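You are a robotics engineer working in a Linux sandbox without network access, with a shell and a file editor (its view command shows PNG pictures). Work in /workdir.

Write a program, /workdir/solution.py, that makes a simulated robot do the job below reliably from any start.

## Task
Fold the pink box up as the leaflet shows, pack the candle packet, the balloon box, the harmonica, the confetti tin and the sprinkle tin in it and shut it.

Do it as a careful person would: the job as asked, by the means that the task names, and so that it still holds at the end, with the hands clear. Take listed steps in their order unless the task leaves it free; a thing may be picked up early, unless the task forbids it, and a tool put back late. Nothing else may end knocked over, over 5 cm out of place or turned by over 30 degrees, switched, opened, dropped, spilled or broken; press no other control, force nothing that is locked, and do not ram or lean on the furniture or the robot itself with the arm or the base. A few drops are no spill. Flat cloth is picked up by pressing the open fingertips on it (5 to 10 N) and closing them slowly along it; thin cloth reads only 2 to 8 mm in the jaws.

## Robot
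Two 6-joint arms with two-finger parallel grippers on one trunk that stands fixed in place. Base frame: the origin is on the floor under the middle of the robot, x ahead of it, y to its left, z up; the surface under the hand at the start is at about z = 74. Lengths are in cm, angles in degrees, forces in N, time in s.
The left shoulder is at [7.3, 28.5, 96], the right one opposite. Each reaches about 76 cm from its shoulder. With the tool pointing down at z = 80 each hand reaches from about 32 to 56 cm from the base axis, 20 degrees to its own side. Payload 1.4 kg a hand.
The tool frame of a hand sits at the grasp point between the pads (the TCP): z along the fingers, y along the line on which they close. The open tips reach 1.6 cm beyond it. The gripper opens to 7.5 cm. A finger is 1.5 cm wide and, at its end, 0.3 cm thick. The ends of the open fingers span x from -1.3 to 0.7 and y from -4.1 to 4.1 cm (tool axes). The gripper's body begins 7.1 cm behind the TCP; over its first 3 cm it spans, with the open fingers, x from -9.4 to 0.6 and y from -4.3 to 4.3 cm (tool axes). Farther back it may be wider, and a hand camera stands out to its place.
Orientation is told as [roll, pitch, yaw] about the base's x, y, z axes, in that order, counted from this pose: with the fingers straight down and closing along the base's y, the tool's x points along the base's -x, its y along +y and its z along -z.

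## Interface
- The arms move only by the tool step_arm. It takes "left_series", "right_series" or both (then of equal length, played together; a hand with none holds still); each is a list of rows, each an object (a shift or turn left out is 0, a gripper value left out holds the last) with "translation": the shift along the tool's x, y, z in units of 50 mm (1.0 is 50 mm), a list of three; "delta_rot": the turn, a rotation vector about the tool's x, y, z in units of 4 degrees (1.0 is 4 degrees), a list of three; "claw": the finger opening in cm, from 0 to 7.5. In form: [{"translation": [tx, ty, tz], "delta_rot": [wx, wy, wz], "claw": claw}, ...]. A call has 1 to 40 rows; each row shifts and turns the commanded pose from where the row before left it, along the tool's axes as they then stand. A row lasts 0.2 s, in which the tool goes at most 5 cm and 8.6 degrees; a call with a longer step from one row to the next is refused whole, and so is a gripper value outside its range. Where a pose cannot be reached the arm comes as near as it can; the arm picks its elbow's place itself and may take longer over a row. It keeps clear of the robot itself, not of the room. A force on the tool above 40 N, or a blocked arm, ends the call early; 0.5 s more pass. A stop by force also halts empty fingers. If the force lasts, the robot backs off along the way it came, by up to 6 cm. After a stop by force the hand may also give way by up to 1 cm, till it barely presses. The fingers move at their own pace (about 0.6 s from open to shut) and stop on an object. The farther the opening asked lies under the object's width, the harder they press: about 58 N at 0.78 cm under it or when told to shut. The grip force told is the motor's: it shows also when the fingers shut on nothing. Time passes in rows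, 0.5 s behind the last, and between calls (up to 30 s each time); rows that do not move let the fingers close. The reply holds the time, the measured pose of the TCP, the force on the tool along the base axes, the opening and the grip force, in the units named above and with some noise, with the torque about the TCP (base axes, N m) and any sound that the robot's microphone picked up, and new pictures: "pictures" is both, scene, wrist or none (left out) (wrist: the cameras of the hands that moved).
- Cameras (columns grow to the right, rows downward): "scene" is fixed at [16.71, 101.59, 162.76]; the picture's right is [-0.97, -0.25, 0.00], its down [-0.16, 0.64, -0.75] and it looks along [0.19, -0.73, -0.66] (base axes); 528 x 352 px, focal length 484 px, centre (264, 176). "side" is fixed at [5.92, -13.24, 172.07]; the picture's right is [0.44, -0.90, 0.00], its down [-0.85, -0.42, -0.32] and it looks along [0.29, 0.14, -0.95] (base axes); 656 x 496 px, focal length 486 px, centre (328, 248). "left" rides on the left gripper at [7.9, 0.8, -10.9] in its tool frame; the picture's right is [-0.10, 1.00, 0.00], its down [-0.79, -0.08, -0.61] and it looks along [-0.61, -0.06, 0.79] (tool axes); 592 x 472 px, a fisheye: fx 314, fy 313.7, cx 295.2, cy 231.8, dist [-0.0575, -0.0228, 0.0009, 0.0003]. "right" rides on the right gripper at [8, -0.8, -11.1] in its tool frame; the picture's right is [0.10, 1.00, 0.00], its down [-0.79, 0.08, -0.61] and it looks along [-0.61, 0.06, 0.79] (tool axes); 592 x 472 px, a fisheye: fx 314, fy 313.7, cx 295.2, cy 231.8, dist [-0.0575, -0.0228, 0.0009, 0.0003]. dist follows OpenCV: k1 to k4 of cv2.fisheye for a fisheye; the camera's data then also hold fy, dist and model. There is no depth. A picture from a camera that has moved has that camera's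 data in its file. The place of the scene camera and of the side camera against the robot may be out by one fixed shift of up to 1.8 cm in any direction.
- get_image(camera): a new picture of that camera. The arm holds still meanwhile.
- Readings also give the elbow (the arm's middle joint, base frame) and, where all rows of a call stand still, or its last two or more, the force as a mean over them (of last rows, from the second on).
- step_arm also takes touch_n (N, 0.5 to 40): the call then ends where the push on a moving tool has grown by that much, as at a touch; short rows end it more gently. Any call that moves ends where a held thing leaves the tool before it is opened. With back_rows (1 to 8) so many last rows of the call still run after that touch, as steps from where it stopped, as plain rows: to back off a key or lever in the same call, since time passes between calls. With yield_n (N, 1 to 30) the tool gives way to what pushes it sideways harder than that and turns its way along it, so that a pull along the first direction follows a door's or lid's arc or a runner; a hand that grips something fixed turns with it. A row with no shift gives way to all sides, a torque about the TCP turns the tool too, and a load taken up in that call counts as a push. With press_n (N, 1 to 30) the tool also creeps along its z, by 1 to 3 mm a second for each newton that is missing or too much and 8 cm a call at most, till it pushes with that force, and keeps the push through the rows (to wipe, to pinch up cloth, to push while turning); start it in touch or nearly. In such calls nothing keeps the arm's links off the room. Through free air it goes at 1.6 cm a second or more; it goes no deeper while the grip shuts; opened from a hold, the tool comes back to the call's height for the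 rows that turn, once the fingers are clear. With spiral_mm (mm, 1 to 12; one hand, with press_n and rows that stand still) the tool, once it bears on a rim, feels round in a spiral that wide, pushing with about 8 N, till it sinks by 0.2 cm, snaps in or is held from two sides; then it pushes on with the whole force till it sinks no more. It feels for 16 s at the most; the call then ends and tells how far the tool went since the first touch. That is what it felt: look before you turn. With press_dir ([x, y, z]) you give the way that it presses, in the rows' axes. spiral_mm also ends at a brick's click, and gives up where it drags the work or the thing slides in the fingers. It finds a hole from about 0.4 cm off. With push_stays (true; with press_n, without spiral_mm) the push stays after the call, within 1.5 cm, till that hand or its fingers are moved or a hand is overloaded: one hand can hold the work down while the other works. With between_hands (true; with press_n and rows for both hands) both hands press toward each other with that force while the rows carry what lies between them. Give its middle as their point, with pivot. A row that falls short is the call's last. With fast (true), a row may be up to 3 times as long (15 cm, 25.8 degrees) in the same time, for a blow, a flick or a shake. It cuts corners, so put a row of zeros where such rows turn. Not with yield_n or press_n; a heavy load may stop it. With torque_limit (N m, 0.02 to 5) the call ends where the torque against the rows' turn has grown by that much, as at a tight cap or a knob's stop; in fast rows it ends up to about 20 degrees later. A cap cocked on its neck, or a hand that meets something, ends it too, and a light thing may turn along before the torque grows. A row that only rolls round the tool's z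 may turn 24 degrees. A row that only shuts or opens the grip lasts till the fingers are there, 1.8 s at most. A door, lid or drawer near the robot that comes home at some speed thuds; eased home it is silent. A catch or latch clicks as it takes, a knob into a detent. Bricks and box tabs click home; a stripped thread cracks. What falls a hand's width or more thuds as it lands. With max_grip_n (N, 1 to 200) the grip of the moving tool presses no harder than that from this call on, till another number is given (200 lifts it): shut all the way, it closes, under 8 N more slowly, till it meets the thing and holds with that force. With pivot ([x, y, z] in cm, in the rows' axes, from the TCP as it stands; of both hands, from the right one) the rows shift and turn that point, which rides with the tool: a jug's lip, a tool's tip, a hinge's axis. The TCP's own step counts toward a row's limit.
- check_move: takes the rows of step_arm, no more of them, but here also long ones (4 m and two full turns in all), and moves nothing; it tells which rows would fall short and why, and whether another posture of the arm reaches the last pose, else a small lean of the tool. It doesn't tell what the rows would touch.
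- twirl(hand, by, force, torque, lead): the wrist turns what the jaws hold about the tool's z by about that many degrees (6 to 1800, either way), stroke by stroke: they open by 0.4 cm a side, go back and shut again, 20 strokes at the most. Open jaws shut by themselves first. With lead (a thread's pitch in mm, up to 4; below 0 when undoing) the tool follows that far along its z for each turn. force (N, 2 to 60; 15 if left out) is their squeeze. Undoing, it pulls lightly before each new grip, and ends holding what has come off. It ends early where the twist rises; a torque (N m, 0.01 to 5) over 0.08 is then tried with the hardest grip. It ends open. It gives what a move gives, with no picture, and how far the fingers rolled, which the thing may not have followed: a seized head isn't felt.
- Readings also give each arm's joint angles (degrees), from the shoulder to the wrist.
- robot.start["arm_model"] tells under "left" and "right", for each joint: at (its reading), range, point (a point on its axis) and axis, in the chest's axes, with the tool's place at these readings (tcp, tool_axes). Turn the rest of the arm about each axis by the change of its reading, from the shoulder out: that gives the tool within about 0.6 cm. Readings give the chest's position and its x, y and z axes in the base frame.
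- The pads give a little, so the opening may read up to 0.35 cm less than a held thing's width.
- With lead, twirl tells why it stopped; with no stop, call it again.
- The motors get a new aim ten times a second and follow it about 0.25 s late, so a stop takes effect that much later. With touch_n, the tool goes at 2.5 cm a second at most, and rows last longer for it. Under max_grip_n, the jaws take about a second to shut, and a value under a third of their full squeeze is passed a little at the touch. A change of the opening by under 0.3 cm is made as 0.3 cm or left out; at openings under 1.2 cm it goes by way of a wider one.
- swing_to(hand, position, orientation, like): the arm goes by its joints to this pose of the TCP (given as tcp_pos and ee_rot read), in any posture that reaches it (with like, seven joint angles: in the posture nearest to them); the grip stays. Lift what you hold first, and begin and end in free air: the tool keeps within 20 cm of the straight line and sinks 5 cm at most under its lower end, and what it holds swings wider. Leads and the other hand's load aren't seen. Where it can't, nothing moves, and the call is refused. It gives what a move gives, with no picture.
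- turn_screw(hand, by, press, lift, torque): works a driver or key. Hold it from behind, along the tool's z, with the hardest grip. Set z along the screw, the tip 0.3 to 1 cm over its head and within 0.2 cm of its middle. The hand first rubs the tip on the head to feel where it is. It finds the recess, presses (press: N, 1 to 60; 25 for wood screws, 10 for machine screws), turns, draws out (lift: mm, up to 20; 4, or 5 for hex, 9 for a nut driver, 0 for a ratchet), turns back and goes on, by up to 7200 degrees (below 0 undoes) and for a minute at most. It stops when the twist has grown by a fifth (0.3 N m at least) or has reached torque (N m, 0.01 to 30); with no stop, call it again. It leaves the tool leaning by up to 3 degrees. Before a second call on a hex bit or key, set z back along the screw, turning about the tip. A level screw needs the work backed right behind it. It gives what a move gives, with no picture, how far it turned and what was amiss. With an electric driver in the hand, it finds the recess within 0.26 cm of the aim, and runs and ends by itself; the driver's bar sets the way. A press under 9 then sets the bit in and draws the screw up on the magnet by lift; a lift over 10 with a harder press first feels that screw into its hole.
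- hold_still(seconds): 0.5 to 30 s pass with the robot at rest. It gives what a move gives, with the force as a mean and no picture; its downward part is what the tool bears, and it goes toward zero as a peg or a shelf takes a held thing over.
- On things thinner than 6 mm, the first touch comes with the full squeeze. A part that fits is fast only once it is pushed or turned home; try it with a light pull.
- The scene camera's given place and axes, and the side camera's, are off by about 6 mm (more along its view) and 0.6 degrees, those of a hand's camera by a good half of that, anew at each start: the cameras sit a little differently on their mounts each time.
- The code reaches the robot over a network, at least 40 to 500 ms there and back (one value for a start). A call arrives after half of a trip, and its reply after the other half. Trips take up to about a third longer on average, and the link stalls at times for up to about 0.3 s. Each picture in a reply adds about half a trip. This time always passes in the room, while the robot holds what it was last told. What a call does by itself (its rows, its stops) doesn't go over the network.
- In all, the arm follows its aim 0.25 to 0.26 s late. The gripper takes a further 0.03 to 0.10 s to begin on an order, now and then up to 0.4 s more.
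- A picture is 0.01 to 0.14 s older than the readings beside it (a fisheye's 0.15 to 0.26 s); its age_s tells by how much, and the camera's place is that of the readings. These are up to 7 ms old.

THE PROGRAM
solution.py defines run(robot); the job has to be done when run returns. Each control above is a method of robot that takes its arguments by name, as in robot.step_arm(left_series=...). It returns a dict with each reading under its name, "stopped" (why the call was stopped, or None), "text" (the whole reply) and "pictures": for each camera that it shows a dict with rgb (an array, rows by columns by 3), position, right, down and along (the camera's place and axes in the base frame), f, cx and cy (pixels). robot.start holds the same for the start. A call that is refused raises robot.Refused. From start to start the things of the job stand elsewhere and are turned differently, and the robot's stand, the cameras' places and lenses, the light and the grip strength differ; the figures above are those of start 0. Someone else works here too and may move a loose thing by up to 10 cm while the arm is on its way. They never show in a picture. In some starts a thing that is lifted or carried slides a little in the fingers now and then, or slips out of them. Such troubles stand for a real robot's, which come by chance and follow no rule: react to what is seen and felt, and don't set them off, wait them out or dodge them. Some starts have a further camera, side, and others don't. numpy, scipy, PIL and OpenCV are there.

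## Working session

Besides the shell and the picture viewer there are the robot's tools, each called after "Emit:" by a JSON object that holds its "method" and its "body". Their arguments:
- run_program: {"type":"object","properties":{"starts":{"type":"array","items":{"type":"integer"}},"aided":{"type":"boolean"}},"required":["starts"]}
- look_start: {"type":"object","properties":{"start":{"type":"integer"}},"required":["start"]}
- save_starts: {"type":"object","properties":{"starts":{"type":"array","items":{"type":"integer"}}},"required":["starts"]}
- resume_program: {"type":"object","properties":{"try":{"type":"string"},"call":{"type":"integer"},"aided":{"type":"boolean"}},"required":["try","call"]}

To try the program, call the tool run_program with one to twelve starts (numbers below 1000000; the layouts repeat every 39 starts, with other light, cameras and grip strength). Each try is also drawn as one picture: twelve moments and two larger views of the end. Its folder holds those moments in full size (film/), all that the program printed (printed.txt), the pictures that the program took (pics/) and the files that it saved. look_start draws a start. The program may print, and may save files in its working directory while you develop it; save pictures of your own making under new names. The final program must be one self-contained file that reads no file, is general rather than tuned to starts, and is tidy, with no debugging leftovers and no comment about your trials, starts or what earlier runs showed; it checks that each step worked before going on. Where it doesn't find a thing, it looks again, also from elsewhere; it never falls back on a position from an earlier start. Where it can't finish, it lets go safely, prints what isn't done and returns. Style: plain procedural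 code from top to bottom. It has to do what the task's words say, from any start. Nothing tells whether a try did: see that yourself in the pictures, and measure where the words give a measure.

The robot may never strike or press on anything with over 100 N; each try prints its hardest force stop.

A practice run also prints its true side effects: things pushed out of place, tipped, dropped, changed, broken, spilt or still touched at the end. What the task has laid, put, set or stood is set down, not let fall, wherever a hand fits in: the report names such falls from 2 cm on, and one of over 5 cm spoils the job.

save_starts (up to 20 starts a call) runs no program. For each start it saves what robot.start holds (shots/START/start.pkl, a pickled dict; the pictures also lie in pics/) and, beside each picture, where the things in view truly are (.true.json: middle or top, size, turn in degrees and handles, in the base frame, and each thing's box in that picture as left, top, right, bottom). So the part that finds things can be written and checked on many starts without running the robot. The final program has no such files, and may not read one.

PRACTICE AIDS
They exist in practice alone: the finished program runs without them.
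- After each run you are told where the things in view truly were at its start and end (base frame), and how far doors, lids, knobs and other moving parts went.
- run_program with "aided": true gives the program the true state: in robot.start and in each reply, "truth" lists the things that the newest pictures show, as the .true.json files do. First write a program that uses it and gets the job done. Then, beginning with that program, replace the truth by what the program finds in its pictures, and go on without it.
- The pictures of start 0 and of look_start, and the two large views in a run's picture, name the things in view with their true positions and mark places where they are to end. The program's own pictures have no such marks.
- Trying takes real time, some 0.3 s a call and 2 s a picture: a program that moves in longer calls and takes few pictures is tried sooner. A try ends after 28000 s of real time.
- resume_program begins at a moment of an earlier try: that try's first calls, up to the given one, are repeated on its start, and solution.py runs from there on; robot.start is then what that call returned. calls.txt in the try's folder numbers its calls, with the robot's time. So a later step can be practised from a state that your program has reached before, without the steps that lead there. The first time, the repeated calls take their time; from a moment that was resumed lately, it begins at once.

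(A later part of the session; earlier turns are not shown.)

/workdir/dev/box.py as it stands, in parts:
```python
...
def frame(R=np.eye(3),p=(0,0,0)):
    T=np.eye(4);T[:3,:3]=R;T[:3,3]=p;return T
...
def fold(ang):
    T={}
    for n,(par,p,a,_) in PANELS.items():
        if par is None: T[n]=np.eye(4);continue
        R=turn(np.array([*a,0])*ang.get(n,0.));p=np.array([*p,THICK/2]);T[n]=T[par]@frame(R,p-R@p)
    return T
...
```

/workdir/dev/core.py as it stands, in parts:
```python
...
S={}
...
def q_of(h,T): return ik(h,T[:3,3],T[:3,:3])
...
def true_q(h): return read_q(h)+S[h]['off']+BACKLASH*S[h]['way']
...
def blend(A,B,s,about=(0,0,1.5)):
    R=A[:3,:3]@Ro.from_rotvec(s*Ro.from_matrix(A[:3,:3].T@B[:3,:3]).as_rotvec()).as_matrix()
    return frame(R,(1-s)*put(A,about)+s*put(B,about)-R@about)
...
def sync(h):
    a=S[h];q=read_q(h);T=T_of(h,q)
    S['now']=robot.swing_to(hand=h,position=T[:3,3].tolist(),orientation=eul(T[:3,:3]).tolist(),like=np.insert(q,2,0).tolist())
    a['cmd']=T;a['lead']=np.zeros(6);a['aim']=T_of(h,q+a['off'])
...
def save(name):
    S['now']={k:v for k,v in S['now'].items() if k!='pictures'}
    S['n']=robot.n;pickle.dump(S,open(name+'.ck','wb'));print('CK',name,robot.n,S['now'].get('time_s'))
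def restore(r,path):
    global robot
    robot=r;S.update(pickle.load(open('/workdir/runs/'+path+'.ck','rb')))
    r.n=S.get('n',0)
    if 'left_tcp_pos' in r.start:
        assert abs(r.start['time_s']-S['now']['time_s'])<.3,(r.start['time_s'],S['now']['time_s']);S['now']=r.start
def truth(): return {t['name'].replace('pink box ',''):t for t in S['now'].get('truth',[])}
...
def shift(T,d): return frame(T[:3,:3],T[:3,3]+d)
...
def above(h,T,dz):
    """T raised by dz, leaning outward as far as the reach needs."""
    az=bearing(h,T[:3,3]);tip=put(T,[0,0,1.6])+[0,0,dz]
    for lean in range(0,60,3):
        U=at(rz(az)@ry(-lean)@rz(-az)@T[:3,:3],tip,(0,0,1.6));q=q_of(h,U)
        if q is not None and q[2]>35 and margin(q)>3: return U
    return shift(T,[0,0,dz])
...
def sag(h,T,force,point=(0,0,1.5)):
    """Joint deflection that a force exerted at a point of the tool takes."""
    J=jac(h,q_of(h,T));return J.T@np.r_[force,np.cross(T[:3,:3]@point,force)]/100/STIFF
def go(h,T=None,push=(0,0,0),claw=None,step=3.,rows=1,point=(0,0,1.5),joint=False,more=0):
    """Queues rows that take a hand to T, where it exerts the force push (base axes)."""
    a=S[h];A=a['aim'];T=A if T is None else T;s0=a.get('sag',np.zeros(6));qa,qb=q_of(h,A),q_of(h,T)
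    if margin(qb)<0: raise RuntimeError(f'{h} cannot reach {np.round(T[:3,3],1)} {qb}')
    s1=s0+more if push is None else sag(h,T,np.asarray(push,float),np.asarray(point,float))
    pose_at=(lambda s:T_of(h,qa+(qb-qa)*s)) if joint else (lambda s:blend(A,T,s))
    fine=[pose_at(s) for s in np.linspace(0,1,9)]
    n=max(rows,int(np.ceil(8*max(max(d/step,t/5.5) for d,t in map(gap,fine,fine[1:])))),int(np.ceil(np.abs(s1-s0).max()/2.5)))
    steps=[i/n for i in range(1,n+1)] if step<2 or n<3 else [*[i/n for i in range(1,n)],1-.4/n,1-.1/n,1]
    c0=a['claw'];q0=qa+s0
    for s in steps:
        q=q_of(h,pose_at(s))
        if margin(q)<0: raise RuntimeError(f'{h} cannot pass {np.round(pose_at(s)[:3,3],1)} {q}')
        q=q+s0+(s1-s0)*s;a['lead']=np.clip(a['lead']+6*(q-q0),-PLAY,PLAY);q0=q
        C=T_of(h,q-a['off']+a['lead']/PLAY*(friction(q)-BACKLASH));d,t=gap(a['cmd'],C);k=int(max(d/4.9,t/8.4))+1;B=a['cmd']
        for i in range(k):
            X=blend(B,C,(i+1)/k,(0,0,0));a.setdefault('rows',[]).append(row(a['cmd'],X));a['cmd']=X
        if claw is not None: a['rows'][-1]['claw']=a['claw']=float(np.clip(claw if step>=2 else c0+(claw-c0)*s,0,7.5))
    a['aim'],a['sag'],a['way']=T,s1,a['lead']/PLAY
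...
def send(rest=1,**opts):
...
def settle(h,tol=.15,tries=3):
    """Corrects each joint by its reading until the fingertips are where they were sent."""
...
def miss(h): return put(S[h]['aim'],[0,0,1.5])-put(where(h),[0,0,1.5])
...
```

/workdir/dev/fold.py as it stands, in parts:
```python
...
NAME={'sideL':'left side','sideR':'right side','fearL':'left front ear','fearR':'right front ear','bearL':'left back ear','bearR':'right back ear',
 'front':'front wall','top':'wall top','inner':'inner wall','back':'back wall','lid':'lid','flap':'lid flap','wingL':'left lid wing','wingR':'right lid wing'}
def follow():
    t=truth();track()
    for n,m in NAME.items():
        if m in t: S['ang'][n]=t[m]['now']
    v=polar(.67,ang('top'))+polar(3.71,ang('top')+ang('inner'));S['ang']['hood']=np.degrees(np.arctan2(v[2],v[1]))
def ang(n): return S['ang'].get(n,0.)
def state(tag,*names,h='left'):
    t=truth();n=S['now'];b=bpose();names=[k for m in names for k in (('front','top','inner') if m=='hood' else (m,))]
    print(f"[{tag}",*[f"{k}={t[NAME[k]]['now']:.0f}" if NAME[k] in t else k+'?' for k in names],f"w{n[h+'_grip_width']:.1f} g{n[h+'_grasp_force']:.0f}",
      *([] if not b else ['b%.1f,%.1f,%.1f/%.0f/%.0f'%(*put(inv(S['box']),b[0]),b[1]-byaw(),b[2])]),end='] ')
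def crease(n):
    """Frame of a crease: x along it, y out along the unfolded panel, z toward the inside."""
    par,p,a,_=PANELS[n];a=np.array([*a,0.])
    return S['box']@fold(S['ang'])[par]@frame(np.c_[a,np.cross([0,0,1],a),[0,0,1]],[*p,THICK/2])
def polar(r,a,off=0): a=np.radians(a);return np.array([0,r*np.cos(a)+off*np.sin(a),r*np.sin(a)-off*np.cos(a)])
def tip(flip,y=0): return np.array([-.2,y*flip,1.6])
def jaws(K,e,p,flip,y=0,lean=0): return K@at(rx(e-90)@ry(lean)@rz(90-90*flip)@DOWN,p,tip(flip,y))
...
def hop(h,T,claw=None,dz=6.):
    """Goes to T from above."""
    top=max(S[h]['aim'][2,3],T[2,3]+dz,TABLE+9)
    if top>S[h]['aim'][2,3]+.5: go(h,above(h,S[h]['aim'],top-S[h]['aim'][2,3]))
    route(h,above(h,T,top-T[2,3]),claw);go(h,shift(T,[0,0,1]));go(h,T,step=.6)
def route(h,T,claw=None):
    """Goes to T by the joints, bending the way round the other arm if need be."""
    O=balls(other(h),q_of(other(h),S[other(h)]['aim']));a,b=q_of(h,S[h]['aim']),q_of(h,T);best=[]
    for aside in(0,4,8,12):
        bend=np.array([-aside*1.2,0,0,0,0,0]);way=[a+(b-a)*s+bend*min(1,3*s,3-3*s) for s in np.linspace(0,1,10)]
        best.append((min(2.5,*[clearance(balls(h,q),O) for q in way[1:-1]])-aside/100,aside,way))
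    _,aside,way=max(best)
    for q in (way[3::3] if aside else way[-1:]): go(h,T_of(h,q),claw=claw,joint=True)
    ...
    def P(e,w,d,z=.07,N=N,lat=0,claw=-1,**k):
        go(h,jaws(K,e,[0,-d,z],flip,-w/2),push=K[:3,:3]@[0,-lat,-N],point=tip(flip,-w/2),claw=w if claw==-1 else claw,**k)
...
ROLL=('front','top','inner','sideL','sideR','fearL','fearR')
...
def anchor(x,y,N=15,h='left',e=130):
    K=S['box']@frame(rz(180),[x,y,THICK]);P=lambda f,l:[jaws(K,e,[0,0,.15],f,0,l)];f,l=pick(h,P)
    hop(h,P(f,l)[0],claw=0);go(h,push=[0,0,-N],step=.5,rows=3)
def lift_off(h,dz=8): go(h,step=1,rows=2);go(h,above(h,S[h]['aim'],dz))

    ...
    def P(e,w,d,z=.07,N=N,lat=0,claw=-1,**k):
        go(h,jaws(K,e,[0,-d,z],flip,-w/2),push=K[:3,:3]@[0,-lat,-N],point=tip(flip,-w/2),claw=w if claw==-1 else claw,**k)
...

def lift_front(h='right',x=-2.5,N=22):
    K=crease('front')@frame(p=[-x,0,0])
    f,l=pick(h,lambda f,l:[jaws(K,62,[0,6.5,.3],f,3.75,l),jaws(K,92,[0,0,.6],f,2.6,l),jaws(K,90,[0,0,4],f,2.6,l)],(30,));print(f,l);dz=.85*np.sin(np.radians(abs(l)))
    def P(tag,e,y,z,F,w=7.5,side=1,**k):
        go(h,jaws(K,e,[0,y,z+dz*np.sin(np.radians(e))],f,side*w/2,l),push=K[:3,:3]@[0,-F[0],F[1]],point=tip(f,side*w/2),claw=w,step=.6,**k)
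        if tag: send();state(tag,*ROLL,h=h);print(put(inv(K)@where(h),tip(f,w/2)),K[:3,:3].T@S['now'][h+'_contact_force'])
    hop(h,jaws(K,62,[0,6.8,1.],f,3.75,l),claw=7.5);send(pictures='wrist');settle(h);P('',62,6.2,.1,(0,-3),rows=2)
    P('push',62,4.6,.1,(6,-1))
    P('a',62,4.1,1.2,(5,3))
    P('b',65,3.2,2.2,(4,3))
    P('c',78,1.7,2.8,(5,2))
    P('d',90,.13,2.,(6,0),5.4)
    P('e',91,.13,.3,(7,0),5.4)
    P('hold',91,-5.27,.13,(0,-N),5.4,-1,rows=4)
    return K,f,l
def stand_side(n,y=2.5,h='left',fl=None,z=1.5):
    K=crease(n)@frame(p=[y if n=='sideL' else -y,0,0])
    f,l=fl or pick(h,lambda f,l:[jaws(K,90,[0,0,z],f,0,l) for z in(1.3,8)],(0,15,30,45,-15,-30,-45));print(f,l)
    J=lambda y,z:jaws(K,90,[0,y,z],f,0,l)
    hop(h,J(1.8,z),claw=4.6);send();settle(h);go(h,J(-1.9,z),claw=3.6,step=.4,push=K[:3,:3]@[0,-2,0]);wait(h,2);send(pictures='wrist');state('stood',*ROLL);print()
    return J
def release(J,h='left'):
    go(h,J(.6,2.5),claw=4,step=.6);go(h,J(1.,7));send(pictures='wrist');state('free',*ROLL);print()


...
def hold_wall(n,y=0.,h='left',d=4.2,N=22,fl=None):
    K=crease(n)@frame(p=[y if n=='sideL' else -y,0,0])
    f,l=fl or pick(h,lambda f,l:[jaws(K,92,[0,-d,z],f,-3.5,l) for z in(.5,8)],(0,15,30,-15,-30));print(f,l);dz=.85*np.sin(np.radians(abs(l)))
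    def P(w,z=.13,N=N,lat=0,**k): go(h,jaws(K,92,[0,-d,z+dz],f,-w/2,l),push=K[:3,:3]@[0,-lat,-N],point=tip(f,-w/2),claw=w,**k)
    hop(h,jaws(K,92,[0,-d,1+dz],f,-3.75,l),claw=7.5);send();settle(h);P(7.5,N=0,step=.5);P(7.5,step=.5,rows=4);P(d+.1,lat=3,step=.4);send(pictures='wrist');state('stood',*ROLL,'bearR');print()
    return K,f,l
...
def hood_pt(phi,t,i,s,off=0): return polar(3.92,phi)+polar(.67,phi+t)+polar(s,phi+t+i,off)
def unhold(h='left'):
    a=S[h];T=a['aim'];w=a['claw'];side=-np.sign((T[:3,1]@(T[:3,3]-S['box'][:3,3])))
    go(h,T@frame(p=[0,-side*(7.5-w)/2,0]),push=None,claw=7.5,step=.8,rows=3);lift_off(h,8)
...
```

Emit:
{"method": "resume_program", "body": {"try": "058_start35", "call": 189, "aided": true}}

```text
start 35: the program ran to its end; ended at 644 s after 23 calls; force stops 0; side effects: bd box is still touched; bd box roll is still touched; bd box inner is still touched; picture: runs/059_start35/film.png
truly, at the start (base frame, cm): pink box middle [40.7, 4.7, 74.1], turned 14.0 degrees; candle packet middle [32.0, -19.2, 74.8], turned -130.0 degrees; pink box inside top [40.6, 4.9, 74.3], turned 14.0 degrees; balloon box middle [42.7, -21.8, 74.9], turned 4.0 degrees; harmonica middle [38.5, -31.6, 74.8], turned -1.0 degrees; confetti tin middle [59.4, -16.5, 74.8], turned 159.0 degrees; sprinkle tin middle [50.8, -19.1, 74.9], turned -72.0 degrees; pink box left side middle [29.4, 1.9, 74.1], turned to 0.0 degrees (shut 90.0, open 0.0); pink box left back ear middle [27.4, 10.2, 74.1], turned to 0.0 degrees (shut 90.0, open 0.0); pink box left front ear middle [31.6, -6.6, 74.1], turned to 0.0 degrees (shut 90.0, open 0.0); pink box back wall middle [38.6, 13.1, 74.1], turned to -0.0 degrees (shut 90.0, open 0.0); pink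 box front wall middle [42.8, -3.7, 74.1], turned to -0.0 degrees (shut 90.0, open 0.0); pink box left lid wing middle [26.2, 18.6, 74.1], turned to 0.0 degrees (shut 90.0, open 0.0); pink box wall top middle [43.3, -5.9, 74.1], turned to -0.0 degrees (shut 90.0, open 0.0); pink box inner wall middle [43.9, -8.1, 74.1], turned to 0.0 degrees (shut 90.0, open 0.0); pink box lid middle [36.6, 20.9, 74.1], turned to -0.0 degrees (shut 90.0, open 0.0)
truly, at the end (base frame, cm): pink box middle [40.8, 15.6, 74.1], turned 1.0 degrees; candle packet middle [32.0, -19.2, 74.8], turned -130.0 degrees; pink box inside top [40.8, 15.7, 74.3], turned 1.0 degrees; balloon box middle [42.7, -21.8, 74.9], turned 4.0 degrees; harmonica middle [38.5, -31.6, 74.8], turned -1.0 degrees; confetti tin middle [59.4, -16.5, 74.8], turned 159.0 degrees; sprinkle tin middle [50.8, -19.1, 74.9], turned -72.0 degrees; pink box front wall middle [41.0, 7.0, 74.5], turned to 9.0 degrees (shut 90.0, open 0.0); pink box inner wall middle [41.1, 5.5, 77.3], turned to 1.0 degrees (shut 90.0, open 0.0); pink box wall top middle [41.1, 5.1, 75.1], turned to 89.9 degrees (shut 90.0, open 0.0); pink box left front ear middle [32.1, 7.8, 76.9], turned to 60.2 degrees (shut 90.0, open 0.0); pink box right back ear middle [49.9, 23.5, 76.7], turned to 51.2 degrees (shut 90.0, open 0.0); pink box right side middle [51.6, 15.8, 75.8], turned to 56.4 degrees (shut 90.0, open 0.0); pink box right front ear middle [50.2, 7.9, 76.8], turned to 50.1 degrees (shut 90.0, open 0.0); pink box left side middle [30.1, 15.3, 75.8], turned to 56.4 degrees (shut 90.0, open 0.0); pink box back wall middle [40.6, 24.2, 74.2], turned to 0.0 degrees (shut 90.0, open 0.0)
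truly, parts that move: pink box left side turns from 90 (shut) to 0 (open) degrees: 0 at the start, 0 to 89 on the way, 56.4 at the end; pink box left back ear turns from 90 (shut) to 0 (open) degrees: 0 at the start, 0 to 79.9 on the way, 66 at the end; pink box left front ear turns from 90 (shut) to 0 (open) degrees: 0 at the start, 0 to 66.2 on the way, 60.2 at the end; pink box back wall turns from 90 (shut) to 0 (open) degrees: -0 at the start, -0.1 to -0 on the way, 0 at the end; pink box front wall turns from 90 (shut) to 0 (open) degrees: -0 at the start, -0 to 39.6 on the way, 9 at the end; pink box left lid wing turns from 90 (shut) to 0 (open) degrees: 0 at the start, 0 to 0.1 on the way, 0.1 at the end; pink box wall top turns from 90 (shut) to 0 (open) degrees: -0 at the start, -0 to 110.6 on the way, 89.9 at the end; pink box inner wall turns from 90 (shut) to 0 (open) degrees: 0 at the start, 0 to 12.8 on the way, 1 at the end
[rest sideL=56 w5.0 g0 b1.2,1.0,0.2/3/0] 
CK mid 192 585.6
-1 30
[push front=1 top=61 inner=1 sideL? sideR=56 fearL=60 fearR=51 w7.5 g0 b0.4,0.3,0.1/-0/0] [0.49 3.99 0.54] [1.48 7.37 1.3 ]
[a front=8 top=60 inner=1 sideL? sideR=56 fearL=60 fearR=51 w7.5 g0 b0.4,0.3,0.1/-0/0] [0.38 3.9  1.18] [ 1.33  5.37 -3.4 ]
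[b front=21 top=59 inner=1 sideL? sideR=56 fearL=60 fearR=51 w7.5 g0 b0.4,0.3,0.2/-0/0] [0.39 3.64 2.06] [ 1.02  4.78 -3.4 ]
[c front=35 top=59 inner=1 sideL? sideR=55 fearL=60 fearR=52 w7.5 g0 b0.4,0.3,0.1/-0/0] [0.44 3.   2.96] [ 2.01  8.55 -0.8 ]
[d front=40 top=59 inner=1 sideL? sideR=54 fearL=60 fearR=57 w5.5 g4 b0.4,0.3,0.1/-0/0] [0.44 2.56 2.97] [ 1.29 11.47  3.2 ]
[e front=20 top=80 inner=1 sideL? sideR=54 fearL=60 fearR=51 w5.6 g6 b0.4,0.3,0.1/-0/0] [0.45 3.1  1.81] [ 2.43 13.24  5.3 ]
[hold front=15 top=83 inner=1 sideL? sideR=54 fearL=60 fearR=51 w5.6 g7 b0.4,0.4,0.1/-0/0] [1.25 3.65 0.73] [ 1.14  1.67 26.8 ]
CK held 203 615.7
1 45
[stood front=15 top=84 inner=1 sideL=85 sideR? fearL=61 fearR=51 w3.8 g4 b0.4,0.4,0.1/1/0] 
[free front=15 top=84 inner=1 sideL=56 sideR=54 fearL=60 fearR=51 w4.0 g0 b0.4,0.4,0.1/1/0] 
-1 -30
[stood front=9 top=90 inner=1 sideL=56 sideR=86 fearL=60 fearR=50 bearR=51 w4.5 g10 b0.4,0.4,0.1/1/0] 
CK stood 211 640.0
[free front=9 top=90 inner=1 sideL=56 sideR=56 fearL=60 fearR=50 w7.5 g0 b0.4,0.4,0.1/1/0] CK free 212 643.9
```

```bash
cd /workdir
python - <<'E'
s=open('dev/fold.py').read()
a=s.index("    hop(h,jaws(K,62,[0,6.8,1.],f,3.75,l)");b=s.index("    P('hold',91,-5.27")
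s=s[:a]+"""    hop(h,jaws(K,58,[0,6.3,1.],f,3.75,l),claw=7.5);send(pictures='wrist');settle(h)
    for phi in(2,20,40,60,80):
        p=hood_pt(phi,60,0,.5,.15);n=-polar(0,phi+42,1)*5.5;P(phi>10 and phi,58+phi/5,p[1],p[2],(-n[1],n[2]))
    for phi in(55,30): p=hood_pt(phi,60,0,.5,.15);P('',58+phi/5,p[1],p[2],(0,0))
    P('back',68,4.6,.6,(0,0))
    P('a',70,2.3,.6,(2,0))
    P('b',84,1.9,1.1,(5,2))
    P('c',90,1.,1.3,(5,1),6.4)
    P('d',91,.05,1.,(6,0),5.4)
    P('e',91,.05,.3,(6,-1),5.4)
"""+s[b:]
s=s.replace("jaws(K,62,[0,6.5,.3],f,3.75,l),jaws(K,92","jaws(K,58,[0,6.3,.6],f,3.75,l),jaws(K,92")
open('dev/fold.py','w').write(s)
E
cat > solution.py <<'E'
import sys; sys.path.insert(0,'/workdir/dev')
from fold import *; from rec import Rec
import core
np.set_printoptions(precision=2,suppress=True,linewidth=160,legacy='1.25')
def run(robot):
    robot=Rec(robot);restore(robot,'059_start35/mid');follow()
    sync('right');anchor(1,3.5,22,e=125);send();lift_front(x=0);follow()
    assert ang('front')>75 or hasattr(core,'DRY')
    lift_off('left',8);send(pictures='wrist');follow();save('held')
    release(stand_side('sideL',3.5,fl=(1,45),z=2.))
    hold_wall('sideR',2.5,fl=(-1,-30));save('stood')
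    unhold();send(pictures='wrist');state('free',*ROLL);follow();save('free')
E
python tools/dry.py 2>&1 | grep -E '!!|Error|line'
```

```text
  !! call 23 {'table left': (-2.1, 2, 16)}
```

Emit:
{"method": "resume_program", "body": {"try": "059_start35", "call": 192, "aided": true}}

```text
start 35: the program crashed; ended at 624 s after 17 calls; force stops 0; side effects: bd box is still touched; picture: runs/060_start35/film.png
truly, at the start (base frame, cm): pink box middle [40.7, 4.7, 74.1], turned 14.0 degrees; candle packet middle [32.0, -19.2, 74.8], turned -130.0 degrees; pink box inside top [40.6, 4.9, 74.3], turned 14.0 degrees; balloon box middle [42.7, -21.8, 74.9], turned 4.0 degrees; harmonica middle [38.5, -31.6, 74.8], turned -1.0 degrees; confetti tin middle [59.4, -16.5, 74.8], turned 159.0 degrees; sprinkle tin middle [50.8, -19.1, 74.9], turned -72.0 degrees; pink box left side middle [29.4, 1.9, 74.1], turned to 0.0 degrees (shut 90.0, open 0.0); pink box left back ear middle [27.4, 10.2, 74.1], turned to 0.0 degrees (shut 90.0, open 0.0); pink box left front ear middle [31.6, -6.6, 74.1], turned to 0.0 degrees (shut 90.0, open 0.0); pink box back wall middle [38.6, 13.1, 74.1], turned to -0.0 degrees (shut 90.0, open 0.0); pink box front wall middle [42.8, -3.7, 74.1], turned to -0.0 degrees (shut 90.0, open 0.0); pink box left lid wing middle [26.2, 18.6, 74.1], turned to 0.0 degrees (shut 90.0, open 0.0); pink box wall top middle [43.3, -5.9, 74.1], turned to -0.0 degrees (shut 90.0, open 0.0); pink box inner wall middle [43.9, -8.1, 74.1], turned to 0.0 degrees (shut 90.0, open 0.0); pink box lid middle [36.6, 20.9, 74.1], turned to -0.0 degrees (shut 90.0, open 0.0)
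truly, at the end (base frame, cm): pink box middle [40.8, 15.5, 74.1], turned 1.0 degrees; candle packet middle [32.0, -19.2, 74.8], turned -130.0 degrees; pink box inside top [40.8, 15.6, 74.3], turned 1.0 degrees; balloon box middle [42.7, -21.8, 74.9], turned 4.0 degrees; harmonica middle [38.5, -31.6, 74.8], turned -1.0 degrees; confetti tin middle [59.4, -16.5, 74.8], turned 159.0 degrees; sprinkle tin middle [50.8, -19.1, 74.9], turned -72.0 degrees; pink box back wall middle [40.6, 24.1, 74.2], turned to 0.0 degrees (shut 90.0, open 0.0); pink box left side middle [30.1, 15.2, 75.8], turned to 56.4 degrees (shut 90.0, open 0.0); pink box front wall middle [41.0, 6.8, 74.2], turned to 0.0 degrees (shut 90.0, open 0.0); pink box right back ear middle [50.0, 23.3, 76.8], turned to 53.0 degrees (shut 90.0, open 0.0); pink box left back ear middle [31.7, 22.5, 76.9], turned to 66.0 degrees (shut 90.0, open 0.0); pink box left front ear middle [32.0, 7.7, 76.9], turned to 60.1 degrees (shut 90.0, open 0.0); pink box wall top middle [41.1, 4.6, 74.4], turned to 41.1 degrees (shut 90.0, open 0.0); pink box right side middle [51.6, 15.7, 75.8], turned to 55.2 degrees (shut 90.0, open 0.0); pink box lid middle [40.5, 32.2, 74.2], turned to -0.0 degrees (shut 90.0, open 0.0)
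truly, parts that move: pink box left side turns from 90 (shut) to 0 (open) degrees: 0 at the start, 0 to 89 on the way, 56.4 at the end; pink box left back ear turns from 90 (shut) to 0 (open) degrees: 0 at the start, 0 to 66 on the way, 66 at the end; pink box left front ear turns from 90 (shut) to 0 (open) degrees: 0 at the start, 0 to 60.2 on the way, 60.1 at the end; pink box back wall turns from 90 (shut) to 0 (open) degrees: -0 at the start, -0.1 to -0 on the way, 0 at the end; pink box front wall turns from 90 (shut) to 0 (open) degrees: -0 at the start, -0 to 0.1 on the way, 0 at the end; pink box left lid wing turns from 90 (shut) to 0 (open) degrees: 0 at the start, 0 to 0.1 on the way, 0.1 at the end; pink box wall top turns from 90 (shut) to 0 (open) degrees: -0 at the start, -0 to 55 on the way, 41.1 at the end; pink box inner wall turns from 90 (shut) to 0 (open) degrees: 0 at the start, -2 to 1.3 on the way, -1.5 at the end
-1 30
[20 front=-0 top=41 inner=-2 sideL? sideR=56 fearL=60 fearR? w7.5 g0 b0.4,0.2,0.1/-0/0] [-0.89 -0.13  6.04] [-0.31 -0.39 -1.4 ]
[40 front=-0 top=41 inner? sideL=56 sideR=56 fearL=60 fearR? w7.5 g0 b0.4,0.2,0.1/-0/0] [-0.24 -1.31  6.63] [0.91 0.38 0.1 ]
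[60 front=-0 top=41 inner? sideL=56 sideR=56 fearL=60 fearR? w7.5 g0 b0.4,0.2,0.1/-0/0] [ 0.43 -2.23  6.28] [0.35 2.09 0.7 ]
[80 front=-0 top=41 inner? sideL=56 sideR=56 fearL=60 fearR? w7.5 g0 b0.4,0.2,0.1/-0/0] [ 0.85 -2.83  5.23] [1.34 1.57 0.4 ]
[back front=-0 top=41 inner=-2 sideL? sideR=56 fearL=60 fearR=51 w7.5 g0 b0.4,0.2,0.1/-0/0] [-0.1   4.4   1.23] [0.83 1.28 0.2 ]
[a front=-0 top=41 inner=-2 sideL=56 sideR? fearL=60 fearR=51 w7.5 g0 b0.4,0.2,0.1/-0/0] [-0.05  0.75  1.82] [0.93 1.38 0.4 ]
[b front=-0 top=41 inner? sideL=56 sideR=56 fearL=60 fearR? w7.5 g0 b0.4,0.2,0.1/-0/0] [-0.75 -2.72  3.84] [1.45 2.06 0.2 ]
[c front=-0 top=41 inner? sideL=56 sideR=56 fearL=60 fearR? w6.4 g0 b0.4,0.2,0.1/-0/0] [-0.48 -3.46  3.27] [0.04 1.7  0.  ]
[d front=-0 top=41 inner? sideL=56 sideR=56 fearL=60 fearR? w5.4 g0 b0.4,0.2,0.1/-0/0] [-0.18 -5.01  2.79] [0.61 0.48 0.4 ]
[e front=-0 top=41 inner? sideL=56 sideR=56 fearL=60 fearR? w5.4 g0 b0.4,0.2,0.1/-0/0] [ 0.12 -4.87  1.69] [-0.15 -1.9  -0.2 ]
STOP stopped in row 8 (right hand): the arm was blocked (hand on something outsi []
Traceback (most recent call last):
  File "solution.py", line 7, in run
    sync('right');anchor(1,3.5,22,e=125);send();lift_front(x=0);follow()
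                                                ~~~~~~~~~~^^^^^
  File "/workdir/dev/fold.py", line 184, in lift_front
    P('hold',91,-5.27,.13,(0,-N),5.4,-1,rows=4)
    ~^^^^^^^^^^^^^^^^^^^^^^^^^^^^^^^^^^^^^^^^^^
  File "/workdir/dev/fold.py", line 173, in P
    if tag: send();state(tag,*ROLL,h=h);print(put(inv(K)@where(h),tip(f,w/2)),K[:3,:3].T@S['now'][h+'_contact_force'])
            ~~~~^^
  File "/workdir/dev/core.py", line 198, in send
    if STRICT: raise RuntimeError('stopped')
               ^^^^^^^^^^^^^^^^^^^^^^^^^^^^^
RuntimeError: stopped
```

```bash
cd /workdir
python - <<'E'
s=open('dev/core.py').read()
s=s.replace("s1=s0+more if push is None else sag(h,T,np.asarray(push,float),np.asarray(point,float))","s1=more+(s0 if push is None else sag(h,T,np.asarray(push,float),np.asarray(point,float)))")
s+='''

def lack(h): return q_of(h,S[h]['aim'])-true_q(h)
'''
open('dev/core.py','w').write(s)
s=open('dev/fold.py').read()
a=s.index("def lift_front");b=s.index("def stand_side")
s=s[:a]+'''def lift_front(h='right',x=0,N=22,f=-1,l=30):
    K=crease('front')@frame(p=[-x,0,0]);dz=.85*np.sin(np.radians(abs(l)));extra=np.zeros(6)
    def P(tag,e,y,z,F,w=7.5,side=1,gain=.6,**k):
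        go(h,jaws(K,e,np.r_[0,y,z]+polar(dz,e),f,side*w/2,l),push=K[:3,:3]@[0,-F[0],F[1]],point=tip(f,side*w/2),claw=w,step=.6,more=extra,**k)
        if tag: send();extra[:]+=gain*lack(h);state(tag,*ROLL,h=h);print((K[:3,:3].T@miss(h))[1:],(K[:3,:3].T@S['now'][h+'_contact_force']).round(0)[1:])
    t0=ang('top');p=hood_pt(0,t0,0,2,1.);hop(h,jaws(K,55,p+polar(dz,55),f,3.75,l),claw=7.5);send(pictures='wrist');settle(h)
    for phi,t,F in((0,t0,0),(6,60,2.5),(20,63,3.6),(36,63,3.6),(52,63,3.6),(68,63,3.6),(82,63,3.6)):
        p=hood_pt(phi,t,0,2,.15);n=-polar(0,phi+t-10,1)*F;P(phi,55+phi/4,p[1],p[2],(-n[1],n[2]))
    extra*=0
    for phi in(55,28): p=hood_pt(phi,58,0,2,.15);P('',55+phi/4,p[1],p[2],(0,0))
    P('',66,5.,2.,(0,0));P('back',68,4.2,.7,(0,0))
    P('a',70,2.3,.7,(0,0))
    P('b',82,1.9,1.1,(4,2))
    P('c',90,1.,1.3,(5,1),6.4)
    P('d',91,.05,1.,(5,0),5.4)
    P('e',91,.05,.3,(5,0),5.4)
    P('hold',91,-5.27,.13,(5,-N),5.4,-1,rows=4)
    return K,f,l
'''+s[b:]
open('dev/fold.py','w').write(s)
E
python tools/dry.py 2>&1 | grep -E '!!|Error|line'
```

```text
  !! call 25 {'table left': (-2.1, 2, 16)}
```

```bash
cd /workdir; python - <<'E'
s=open('dev/fold.py').read()
s=s.replace("    P('hold',91,-5.27,.13,(5,-N),5.4,-1,rows=4)\n","    P('',91,-5.35,.13,(5,-N),5.4,-1,rows=4);extra*=0;P('hold',91,-5.35,.13,(0,-N),5.4,-1,rows=2)\n")
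open('dev/fold.py','w').write(s)
E
python tools/dry.py 2>&1 | grep -E '!!|Error|line'
```

```text
  !! call 25 {'table left': (-2.1, 2, 16)}
```

Emit:
{"method": "resume_program", "body": {"try": "059_start35", "call": 192, "aided": true}}

```text
start 35: the program crashed; ended at 626 s after 19 calls; force stops 0; side effects: bd box is still touched; picture: runs/061_start35/film.png
truly, at the start (base frame, cm): pink box middle [40.7, 4.7, 74.1], turned 14.0 degrees; candle packet middle [32.0, -19.2, 74.8], turned -130.0 degrees; pink box inside top [40.6, 4.9, 74.3], turned 14.0 degrees; balloon box middle [42.7, -21.8, 74.9], turned 4.0 degrees; harmonica middle [38.5, -31.6, 74.8], turned -1.0 degrees; confetti tin middle [59.4, -16.5, 74.8], turned 159.0 degrees; sprinkle tin middle [50.8, -19.1, 74.9], turned -72.0 degrees; pink box left side middle [29.4, 1.9, 74.1], turned to 0.0 degrees (shut 90.0, open 0.0); pink box left back ear middle [27.4, 10.2, 74.1], turned to 0.0 degrees (shut 90.0, open 0.0); pink box left front ear middle [31.6, -6.6, 74.1], turned to 0.0 degrees (shut 90.0, open 0.0); pink box back wall middle [38.6, 13.1, 74.1], turned to -0.0 degrees (shut 90.0, open 0.0); pink box front wall middle [42.8, -3.7, 74.1], turned to -0.0 degrees (shut 90.0, open 0.0); pink box left lid wing middle [26.2, 18.6, 74.1], turned to 0.0 degrees (shut 90.0, open 0.0); pink box wall top middle [43.3, -5.9, 74.1], turned to -0.0 degrees (shut 90.0, open 0.0); pink box inner wall middle [43.9, -8.1, 74.1], turned to 0.0 degrees (shut 90.0, open 0.0); pink box lid middle [36.6, 20.9, 74.1], turned to -0.0 degrees (shut 90.0, open 0.0)
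truly, at the end (base frame, cm): pink box middle [40.8, 15.5, 74.1], turned 1.0 degrees; candle packet middle [32.0, -19.2, 74.8], turned -130.0 degrees; pink box inside top [40.8, 15.6, 74.3], turned 1.0 degrees; balloon box middle [42.7, -21.8, 74.9], turned 4.0 degrees; harmonica middle [38.5, -31.6, 74.8], turned -1.0 degrees; confetti tin middle [59.4, -16.5, 74.8], turned 159.0 degrees; sprinkle tin middle [50.8, -19.1, 74.9], turned -72.0 degrees; pink box back wall middle [40.6, 24.1, 74.1], turned to 0.0 degrees (shut 90.0, open 0.0); pink box front wall middle [41.0, 6.8, 74.1], turned to -0.0 degrees (shut 90.0, open 0.0); pink box wall top middle [41.1, 4.6, 74.3], turned to 30.0 degrees (shut 90.0, open 0.0); pink box left front ear middle [32.0, 7.7, 76.9], turned to 60.1 degrees (shut 90.0, open 0.0); pink box right back ear middle [50.0, 23.4, 76.7], turned to 51.0 degrees (shut 90.0, open 0.0); pink box inner wall middle [41.1, 2.6, 75.4], turned to -1.5 degrees (shut 90.0, open 0.0); pink box left back ear middle [31.6, 22.5, 76.9], turned to 66.0 degrees (shut 90.0, open 0.0); pink box left side middle [30.1, 15.2, 75.8], turned to 56.4 degrees (shut 90.0, open 0.0); pink box right side middle [51.6, 15.7, 75.8], turned to 55.7 degrees (shut 90.0, open 0.0)
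truly, parts that move: pink box left side turns from 90 (shut) to 0 (open) degrees: 0 at the start, 0 to 89 on the way, 56.4 at the end; pink box left back ear turns from 90 (shut) to 0 (open) degrees: 0 at the start, 0 to 66 on the way, 66 at the end; pink box left front ear turns from 90 (shut) to 0 (open) degrees: 0 at the start, 0 to 60.2 on the way, 60.1 at the end; pink box back wall turns from 90 (shut) to 0 (open) degrees: -0 at the start, -0.1 to -0 on the way, 0 at the end; pink box front wall turns from 90 (shut) to 0 (open) degrees: -0 at the start, -0 to 0.1 on the way, -0 at the end; pink box left lid wing turns from 90 (shut) to 0 (open) degrees: 0 at the start, 0 to 0.1 on the way, 0.1 at the end; pink box wall top turns from 90 (shut) to 0 (open) degrees: -0 at the start, -0 to 55 on the way, 30 at the end; pink box inner wall turns from 90 (shut) to 0 (open) degrees: 0 at the start, -3.5 to 1.3 on the way, -1.5 at the end
[6 front=-0 top=30 inner=-2 sideL? sideR=56 fearL=60 fearR=51 w7.5 g0 b0.4,0.3,0.1/-0/0] [ 1.62 -1.61] [ 1. -0.]
[20 front=-0 top=30 inner=-2 sideL? sideR=56 fearL=60 fearR=51 w7.5 g0 b0.4,0.3,0.1/-0/0] [ 1.62 -1.37] [1. 0.]
[36 front=-0 top=30 inner=-2 sideL? sideR=56 fearL=60 fearR=51 w7.5 g0 b0.4,0.3,0.1/-0/0] [ 0.32 -0.1 ] [-0.  0.]
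[52 front=-0 top=30 inner=-2 sideL? sideR=56 fearL=60 fearR=51 w7.5 g0 b0.4,0.3,0.1/-0/0] [-0.24  0.68] [2. 1.]
[68 front=-0 top=30 inner=-2 sideL=56 sideR=56 fearL=60 fearR? w7.5 g0 b0.4,0.3,0.1/-0/0] [-0.66  0.99] [ 3. -0.]
[82 front=-0 top=30 inner=-2 sideL=56 sideR=56 fearL=60 fearR? w7.5 g0 b0.4,0.3,0.1/-0/0] [-0.74  0.88] [2. 0.]
[back front=-0 top=30 inner=-2 sideL? sideR=56 fearL=60 fearR=51 w7.5 g0 b0.4,0.3,0.1/-0/0] [-0.09 -0.05] [0. 0.]
[a front=-0 top=30 inner=-2 sideL? sideR=56 fearL=60 fearR=51 w7.5 g0 b0.4,0.3,0.1/-0/0] [-0.1  -0.06] [1. 0.]
[b front=-0 top=30 inner? sideL=56 sideR=56 fearL=60 fearR=51 w7.5 g0 b0.4,0.3,0.1/-0/0] [ 3.92 -2.45] [ 2. -0.]
[c front=-0 top=30 inner=-2 sideL=56 sideR=56 fearL=60 fearR? w6.4 g0 b0.4,0.3,0.1/-0/0] [ 1.96 -0.73] [1. 0.]
[d front=-0 top=30 inner=-2 sideL=56 sideR=56 fearL=60 fearR? w5.4 g0 b0.4,0.3,0.1/-0/0] [0.42 0.31] [2. 0.]
[e front=-0 top=30 inner=-2 sideL=56 sideR=56 fearL=60 fearR? w5.4 g0 b0.4,0.3,0.1/-0/0] [ 0.48 -0.08] [-0.  1.]
[hold front=-0 top=30 inner=-2 sideL=56 sideR=56 fearL=60 fearR? w5.4 g0 b0.4,0.3,0.1/-0/0] [0.12 0.73] [-5. 18.]
Traceback (most recent call last):
  File "solution.py", line 8, in run
    assert ang('front')>75 or hasattr(core,'DRY')
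           ^^^^^^^^^^^^^^^^^^^^^^^^^^^^^^^^^^^^^^
AssertionError
```

```bash
cd /workdir
python - <<'E'
s=open('dev/fold.py').read()
s=s.replace("""    route(h,above(h,T,top-T[2,3]),claw);go(h,shift(T,[0,0,1]));go(h,T,step=.6)
""","""    route(h,above(h,T,top-T[2,3]),claw);A=S[h]['aim']
    if g:=set().union(*[graze(blend(A,T,s),S[h]['claw']) for s in np.linspace(0,1,25)])-{'base'}: print('\\n  !! hop grazes',g)
    go(h,shift(T,[0,0,1]));go(h,T,step=.6)
def finger_points(w):
    return np.array([(.65-u*(1.6+.35*d),s*(w/2+v*min(2.3,.35+.42*d)),1.6-d) for s in(1,-1) for d in np.arange(0,8,.3) for u in(0,.5,1) for v in(0,1)])
def graze(T,w,tol=.2):
    P=put(inv(S['box'])@T,finger_points(w));out=set()
    for n,F in fold(S['ang']).items():
        Q=put(inv(F),P);poly=np.array(PANELS[n][3],np.float32)
        if any(cv2.pointPolygonTest(poly,(float(x),float(y)),False)>0 for x,y,_ in Q[np.abs(Q[:,2]-THICK/2)<tol]): out.add(n)
    return out
""")
s=s.replace("hop(h,jaws(K,55,p+polar(dz,55),f,3.75,l),claw=7.5);","T=jaws(K,55,p+polar(dz,55),f,3.75,l);hop(h,shift(T,K[:3,1]*2.),claw=7.5);go(h,T,step=1);")
open('dev/fold.py','w').write(s)
E
python tools/dry.py 2>&1 | grep -E '!!|Error|line'
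```

```text
  !! hop grazes {'bearL'}
  !! call 22 {'table left': (-2.1, 2, 16)}
```

Emit:
{"method": "resume_program", "body": {"try": "059_start35", "call": 192, "aided": true}}

```text
start 35: the program crashed; ended at 623 s after 16 calls; force stops 0; side effects: bd box is still touched; picture: runs/062_start35/film.png
truly, at the start (base frame, cm): pink box middle [40.7, 4.7, 74.1], turned 14.0 degrees; candle packet middle [32.0, -19.2, 74.8], turned -130.0 degrees; pink box inside top [40.6, 4.9, 74.3], turned 14.0 degrees; balloon box middle [42.7, -21.8, 74.9], turned 4.0 degrees; harmonica middle [38.5, -31.6, 74.8], turned -1.0 degrees; confetti tin middle [59.4, -16.5, 74.8], turned 159.0 degrees; sprinkle tin middle [50.8, -19.1, 74.9], turned -72.0 degrees; pink box left side middle [29.4, 1.9, 74.1], turned to 0.0 degrees (shut 90.0, open 0.0); pink box left back ear middle [27.4, 10.2, 74.1], turned to 0.0 degrees (shut 90.0, open 0.0); pink box left front ear middle [31.6, -6.6, 74.1], turned to 0.0 degrees (shut 90.0, open 0.0); pink box back wall middle [38.6, 13.1, 74.1], turned to -0.0 degrees (shut 90.0, open 0.0); pink box front wall middle [42.8, -3.7, 74.1], turned to -0.0 degrees (shut 90.0, open 0.0); pink box left lid wing middle [26.2, 18.6, 74.1], turned to 0.0 degrees (shut 90.0, open 0.0); pink box wall top middle [43.3, -5.9, 74.1], turned to -0.0 degrees (shut 90.0, open 0.0); pink box inner wall middle [43.9, -8.1, 74.1], turned to 0.0 degrees (shut 90.0, open 0.0); pink box lid middle [36.6, 20.9, 74.1], turned to -0.0 degrees (shut 90.0, open 0.0)
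truly, at the end (base frame, cm): pink box middle [40.9, 15.5, 74.1], turned 1.0 degrees; candle packet middle [32.0, -19.2, 74.8], turned -130.0 degrees; pink box inside top [40.9, 15.7, 74.3], turned 1.0 degrees; balloon box middle [42.7, -21.8, 74.9], turned 4.0 degrees; harmonica middle [38.5, -31.6, 74.8], turned -1.0 degrees; confetti tin middle [59.4, -16.5, 74.8], turned 159.0 degrees; sprinkle tin middle [50.8, -19.1, 74.9], turned -72.0 degrees; pink box back wall middle [40.7, 24.1, 74.1], turned to 0.0 degrees (shut 90.0, open 0.0); pink box front wall middle [41.1, 6.9, 74.1], turned to -0.0 degrees (shut 90.0, open 0.0); pink box wall top middle [41.1, 4.7, 74.4], turned to 45.9 degrees (shut 90.0, open 0.0); pink box inner wall middle [41.1, 3.2, 76.0], turned to 0.1 degrees (shut 90.0, open 0.0); pink box left front ear middle [32.1, 7.8, 76.9], turned to 60.1 degrees (shut 90.0, open 0.0); pink box right back ear middle [50.0, 23.4, 76.7], turned to 52.5 degrees (shut 90.0, open 0.0); pink box left back ear middle [31.7, 22.5, 76.9], turned to 66.0 degrees (shut 90.0, open 0.0); pink box left side middle [30.1, 15.3, 75.8], turned to 56.4 degrees (shut 90.0, open 0.0); pink box right side middle [51.6, 15.8, 75.8], turned to 55.3 degrees (shut 90.0, open 0.0)
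truly, parts that move: pink box left side turns from 90 (shut) to 0 (open) degrees: 0 at the start, 0 to 89 on the way, 56.4 at the end; pink box left back ear turns from 90 (shut) to 0 (open) degrees: 0 at the start, 0 to 66 on the way, 66 at the end; pink box left front ear turns from 90 (shut) to 0 (open) degrees: 0 at the start, 0 to 60.2 on the way, 60.1 at the end; pink box back wall turns from 90 (shut) to 0 (open) degrees: -0 at the start, -0.1 to -0 on the way, 0 at the end; pink box front wall turns from 90 (shut) to 0 (open) degrees: -0 at the start, -0 to 9.8 on the way, -0 at the end; pink box left lid wing turns from 90 (shut) to 0 (open) degrees: 0 at the start, 0 to 0.1 on the way, 0.1 at the end; pink box wall top turns from 90 (shut) to 0 (open) degrees: -0 at the start, -0 to 79.9 on the way, 45.9 at the end; pink box inner wall turns from 90 (shut) to 0 (open) degrees: 0 at the start, 0 to 3.3 on the way, 0.1 at the end
[6 front=7 top=67 inner=2 sideL? sideR=55 fearL=60 fearR=51 w7.5 g0 b0.5,0.3,0.1/-0/0] [ 0.53 -0.36] [ 1. -2.]
[20 front=10 top=80 inner=3 sideL? sideR=55 fearL=60 fearR=51 w7.5 g0 b0.5,0.3,0.1/-0/0] [ 0.48 -0.15] [ 3. -2.]
[36 front=-0 top=55 inner=1 sideL? sideR=55 fearL=60 fearR? w7.5 g0 b0.5,0.3,0.1/-0/0] [ 1.66 -1.4 ] [2. 0.]
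[52 front=-0 top=55 inner=1 sideL? sideR=55 fearL=60 fearR? w7.5 g0 b0.5,0.3,0.1/-0/0] [0.54 0.  ] [2. 1.]
[68 front=-0 top=55 inner=1 sideL=56 sideR=55 fearL=60 fearR? w7.5 g0 b0.5,0.3,0.1/-0/0] [-0.36  0.67] [2. 0.]
[82 front=-0 top=55 inner=1 sideL=56 sideR=55 fearL=60 fearR? w7.5 g0 b0.5,0.3,0.1/-0/0] [-0.73  0.8 ] [1. 0.]
[back front=-0 top=46 inner=0 sideL? sideR=55 fearL=60 fearR=51 w7.5 g0 b0.5,0.3,0.1/-0/0] [ 0.1  -0.21] [0. 1.]
[a front=-0 top=46 inner=0 sideL? sideR=55 fearL=60 fearR=51 w7.5 g0 b0.5,0.3,0.1/-0/0] [-0.18  0.21] [2. 0.]
[b front=-0 top=46 inner=0 sideL=56 sideR=55 fearL=60 fearR? w7.5 g0 b0.5,0.3,0.1/-0/0] [ 3.67 -2.49] [2. 0.]
[c front=-0 top=46 inner=0 sideL=56 sideR=55 fearL=60 fearR? w6.4 g0 b0.5,0.3,0.1/-0/0] [ 2.   -0.68] [ 1. -0.]
[d front=-0 top=46 inner=0 sideL=56 sideR=55 fearL=60 fearR? w5.4 g0 b0.5,0.3,0.1/-0/0] [0.73 0.32] [2. 0.]
[e front=-0 top=46 inner=0 sideL=56 sideR=55 fearL=60 fearR? w5.4 g0 b0.5,0.3,0.1/-0/0] [ 0.41 -0.09] [1. 0.]
[hold front=-0 top=46 inner=0 sideL=56 sideR=55 fearL=60 fearR? w5.4 g1 b0.5,0.3,0.1/-0/0] [0.04 0.76] [-2. 20.]
Traceback (most recent call last):
  File "solution.py", line 8, in run
    assert ang('front')>75 or hasattr(core,'DRY')
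           ^^^^^^^^^^^^^^^^^^^^^^^^^^^^^^^^^^^^^^
AssertionError
```

```bash
cd /workdir
python - <<'E'
s=open('dev/fold.py').read()
a=s.index("    t0=ang('top');p=hood_pt(0,t0,0,2,1.)");b=s.index("    P('a',70,2.3,.7,(0,0))")
s=s[:a]+'''    hop(h,jaws(K,58,np.r_[0,7.4,1.]+polar(dz,58),f,3.75,l),claw=7.5);P('',58,5.6,.25,(0,0));send(pictures='wrist');settle(h)
    P('',58,4.3,.15,(0,0));P('push',58,4.3,.15,(5,0),gain=0)
    for phi in(10,26,44,62,80):
        p=polar(4.2,phi+2);n=polar(-5,phi,-4.8);P(phi,58+phi/4,p[1],p[2],(-n[1],n[2]),gain=.5)
        assert ang_now('front')>phi-25 or hasattr(core,'DRY')
    extra*=0
    for phi in(55,28): p=polar(4.3,phi+2);P('',58+phi/4,p[1],p[2],(0,0))
    P('back',66,4.2,.7,(0,0))
'''+s[b:]
s+='''
def ang_now(n): return truth().get(NAME[n],{}).get('now',999)
'''
open('dev/fold.py','w').write(s)
E
python tools/dry.py 2>&1 | grep -E '!!|Error|line'
```

```text
  !! hop grazes {'bearL'}
  !! call 22 {'table left': (-2.1, 2, 16)}
```

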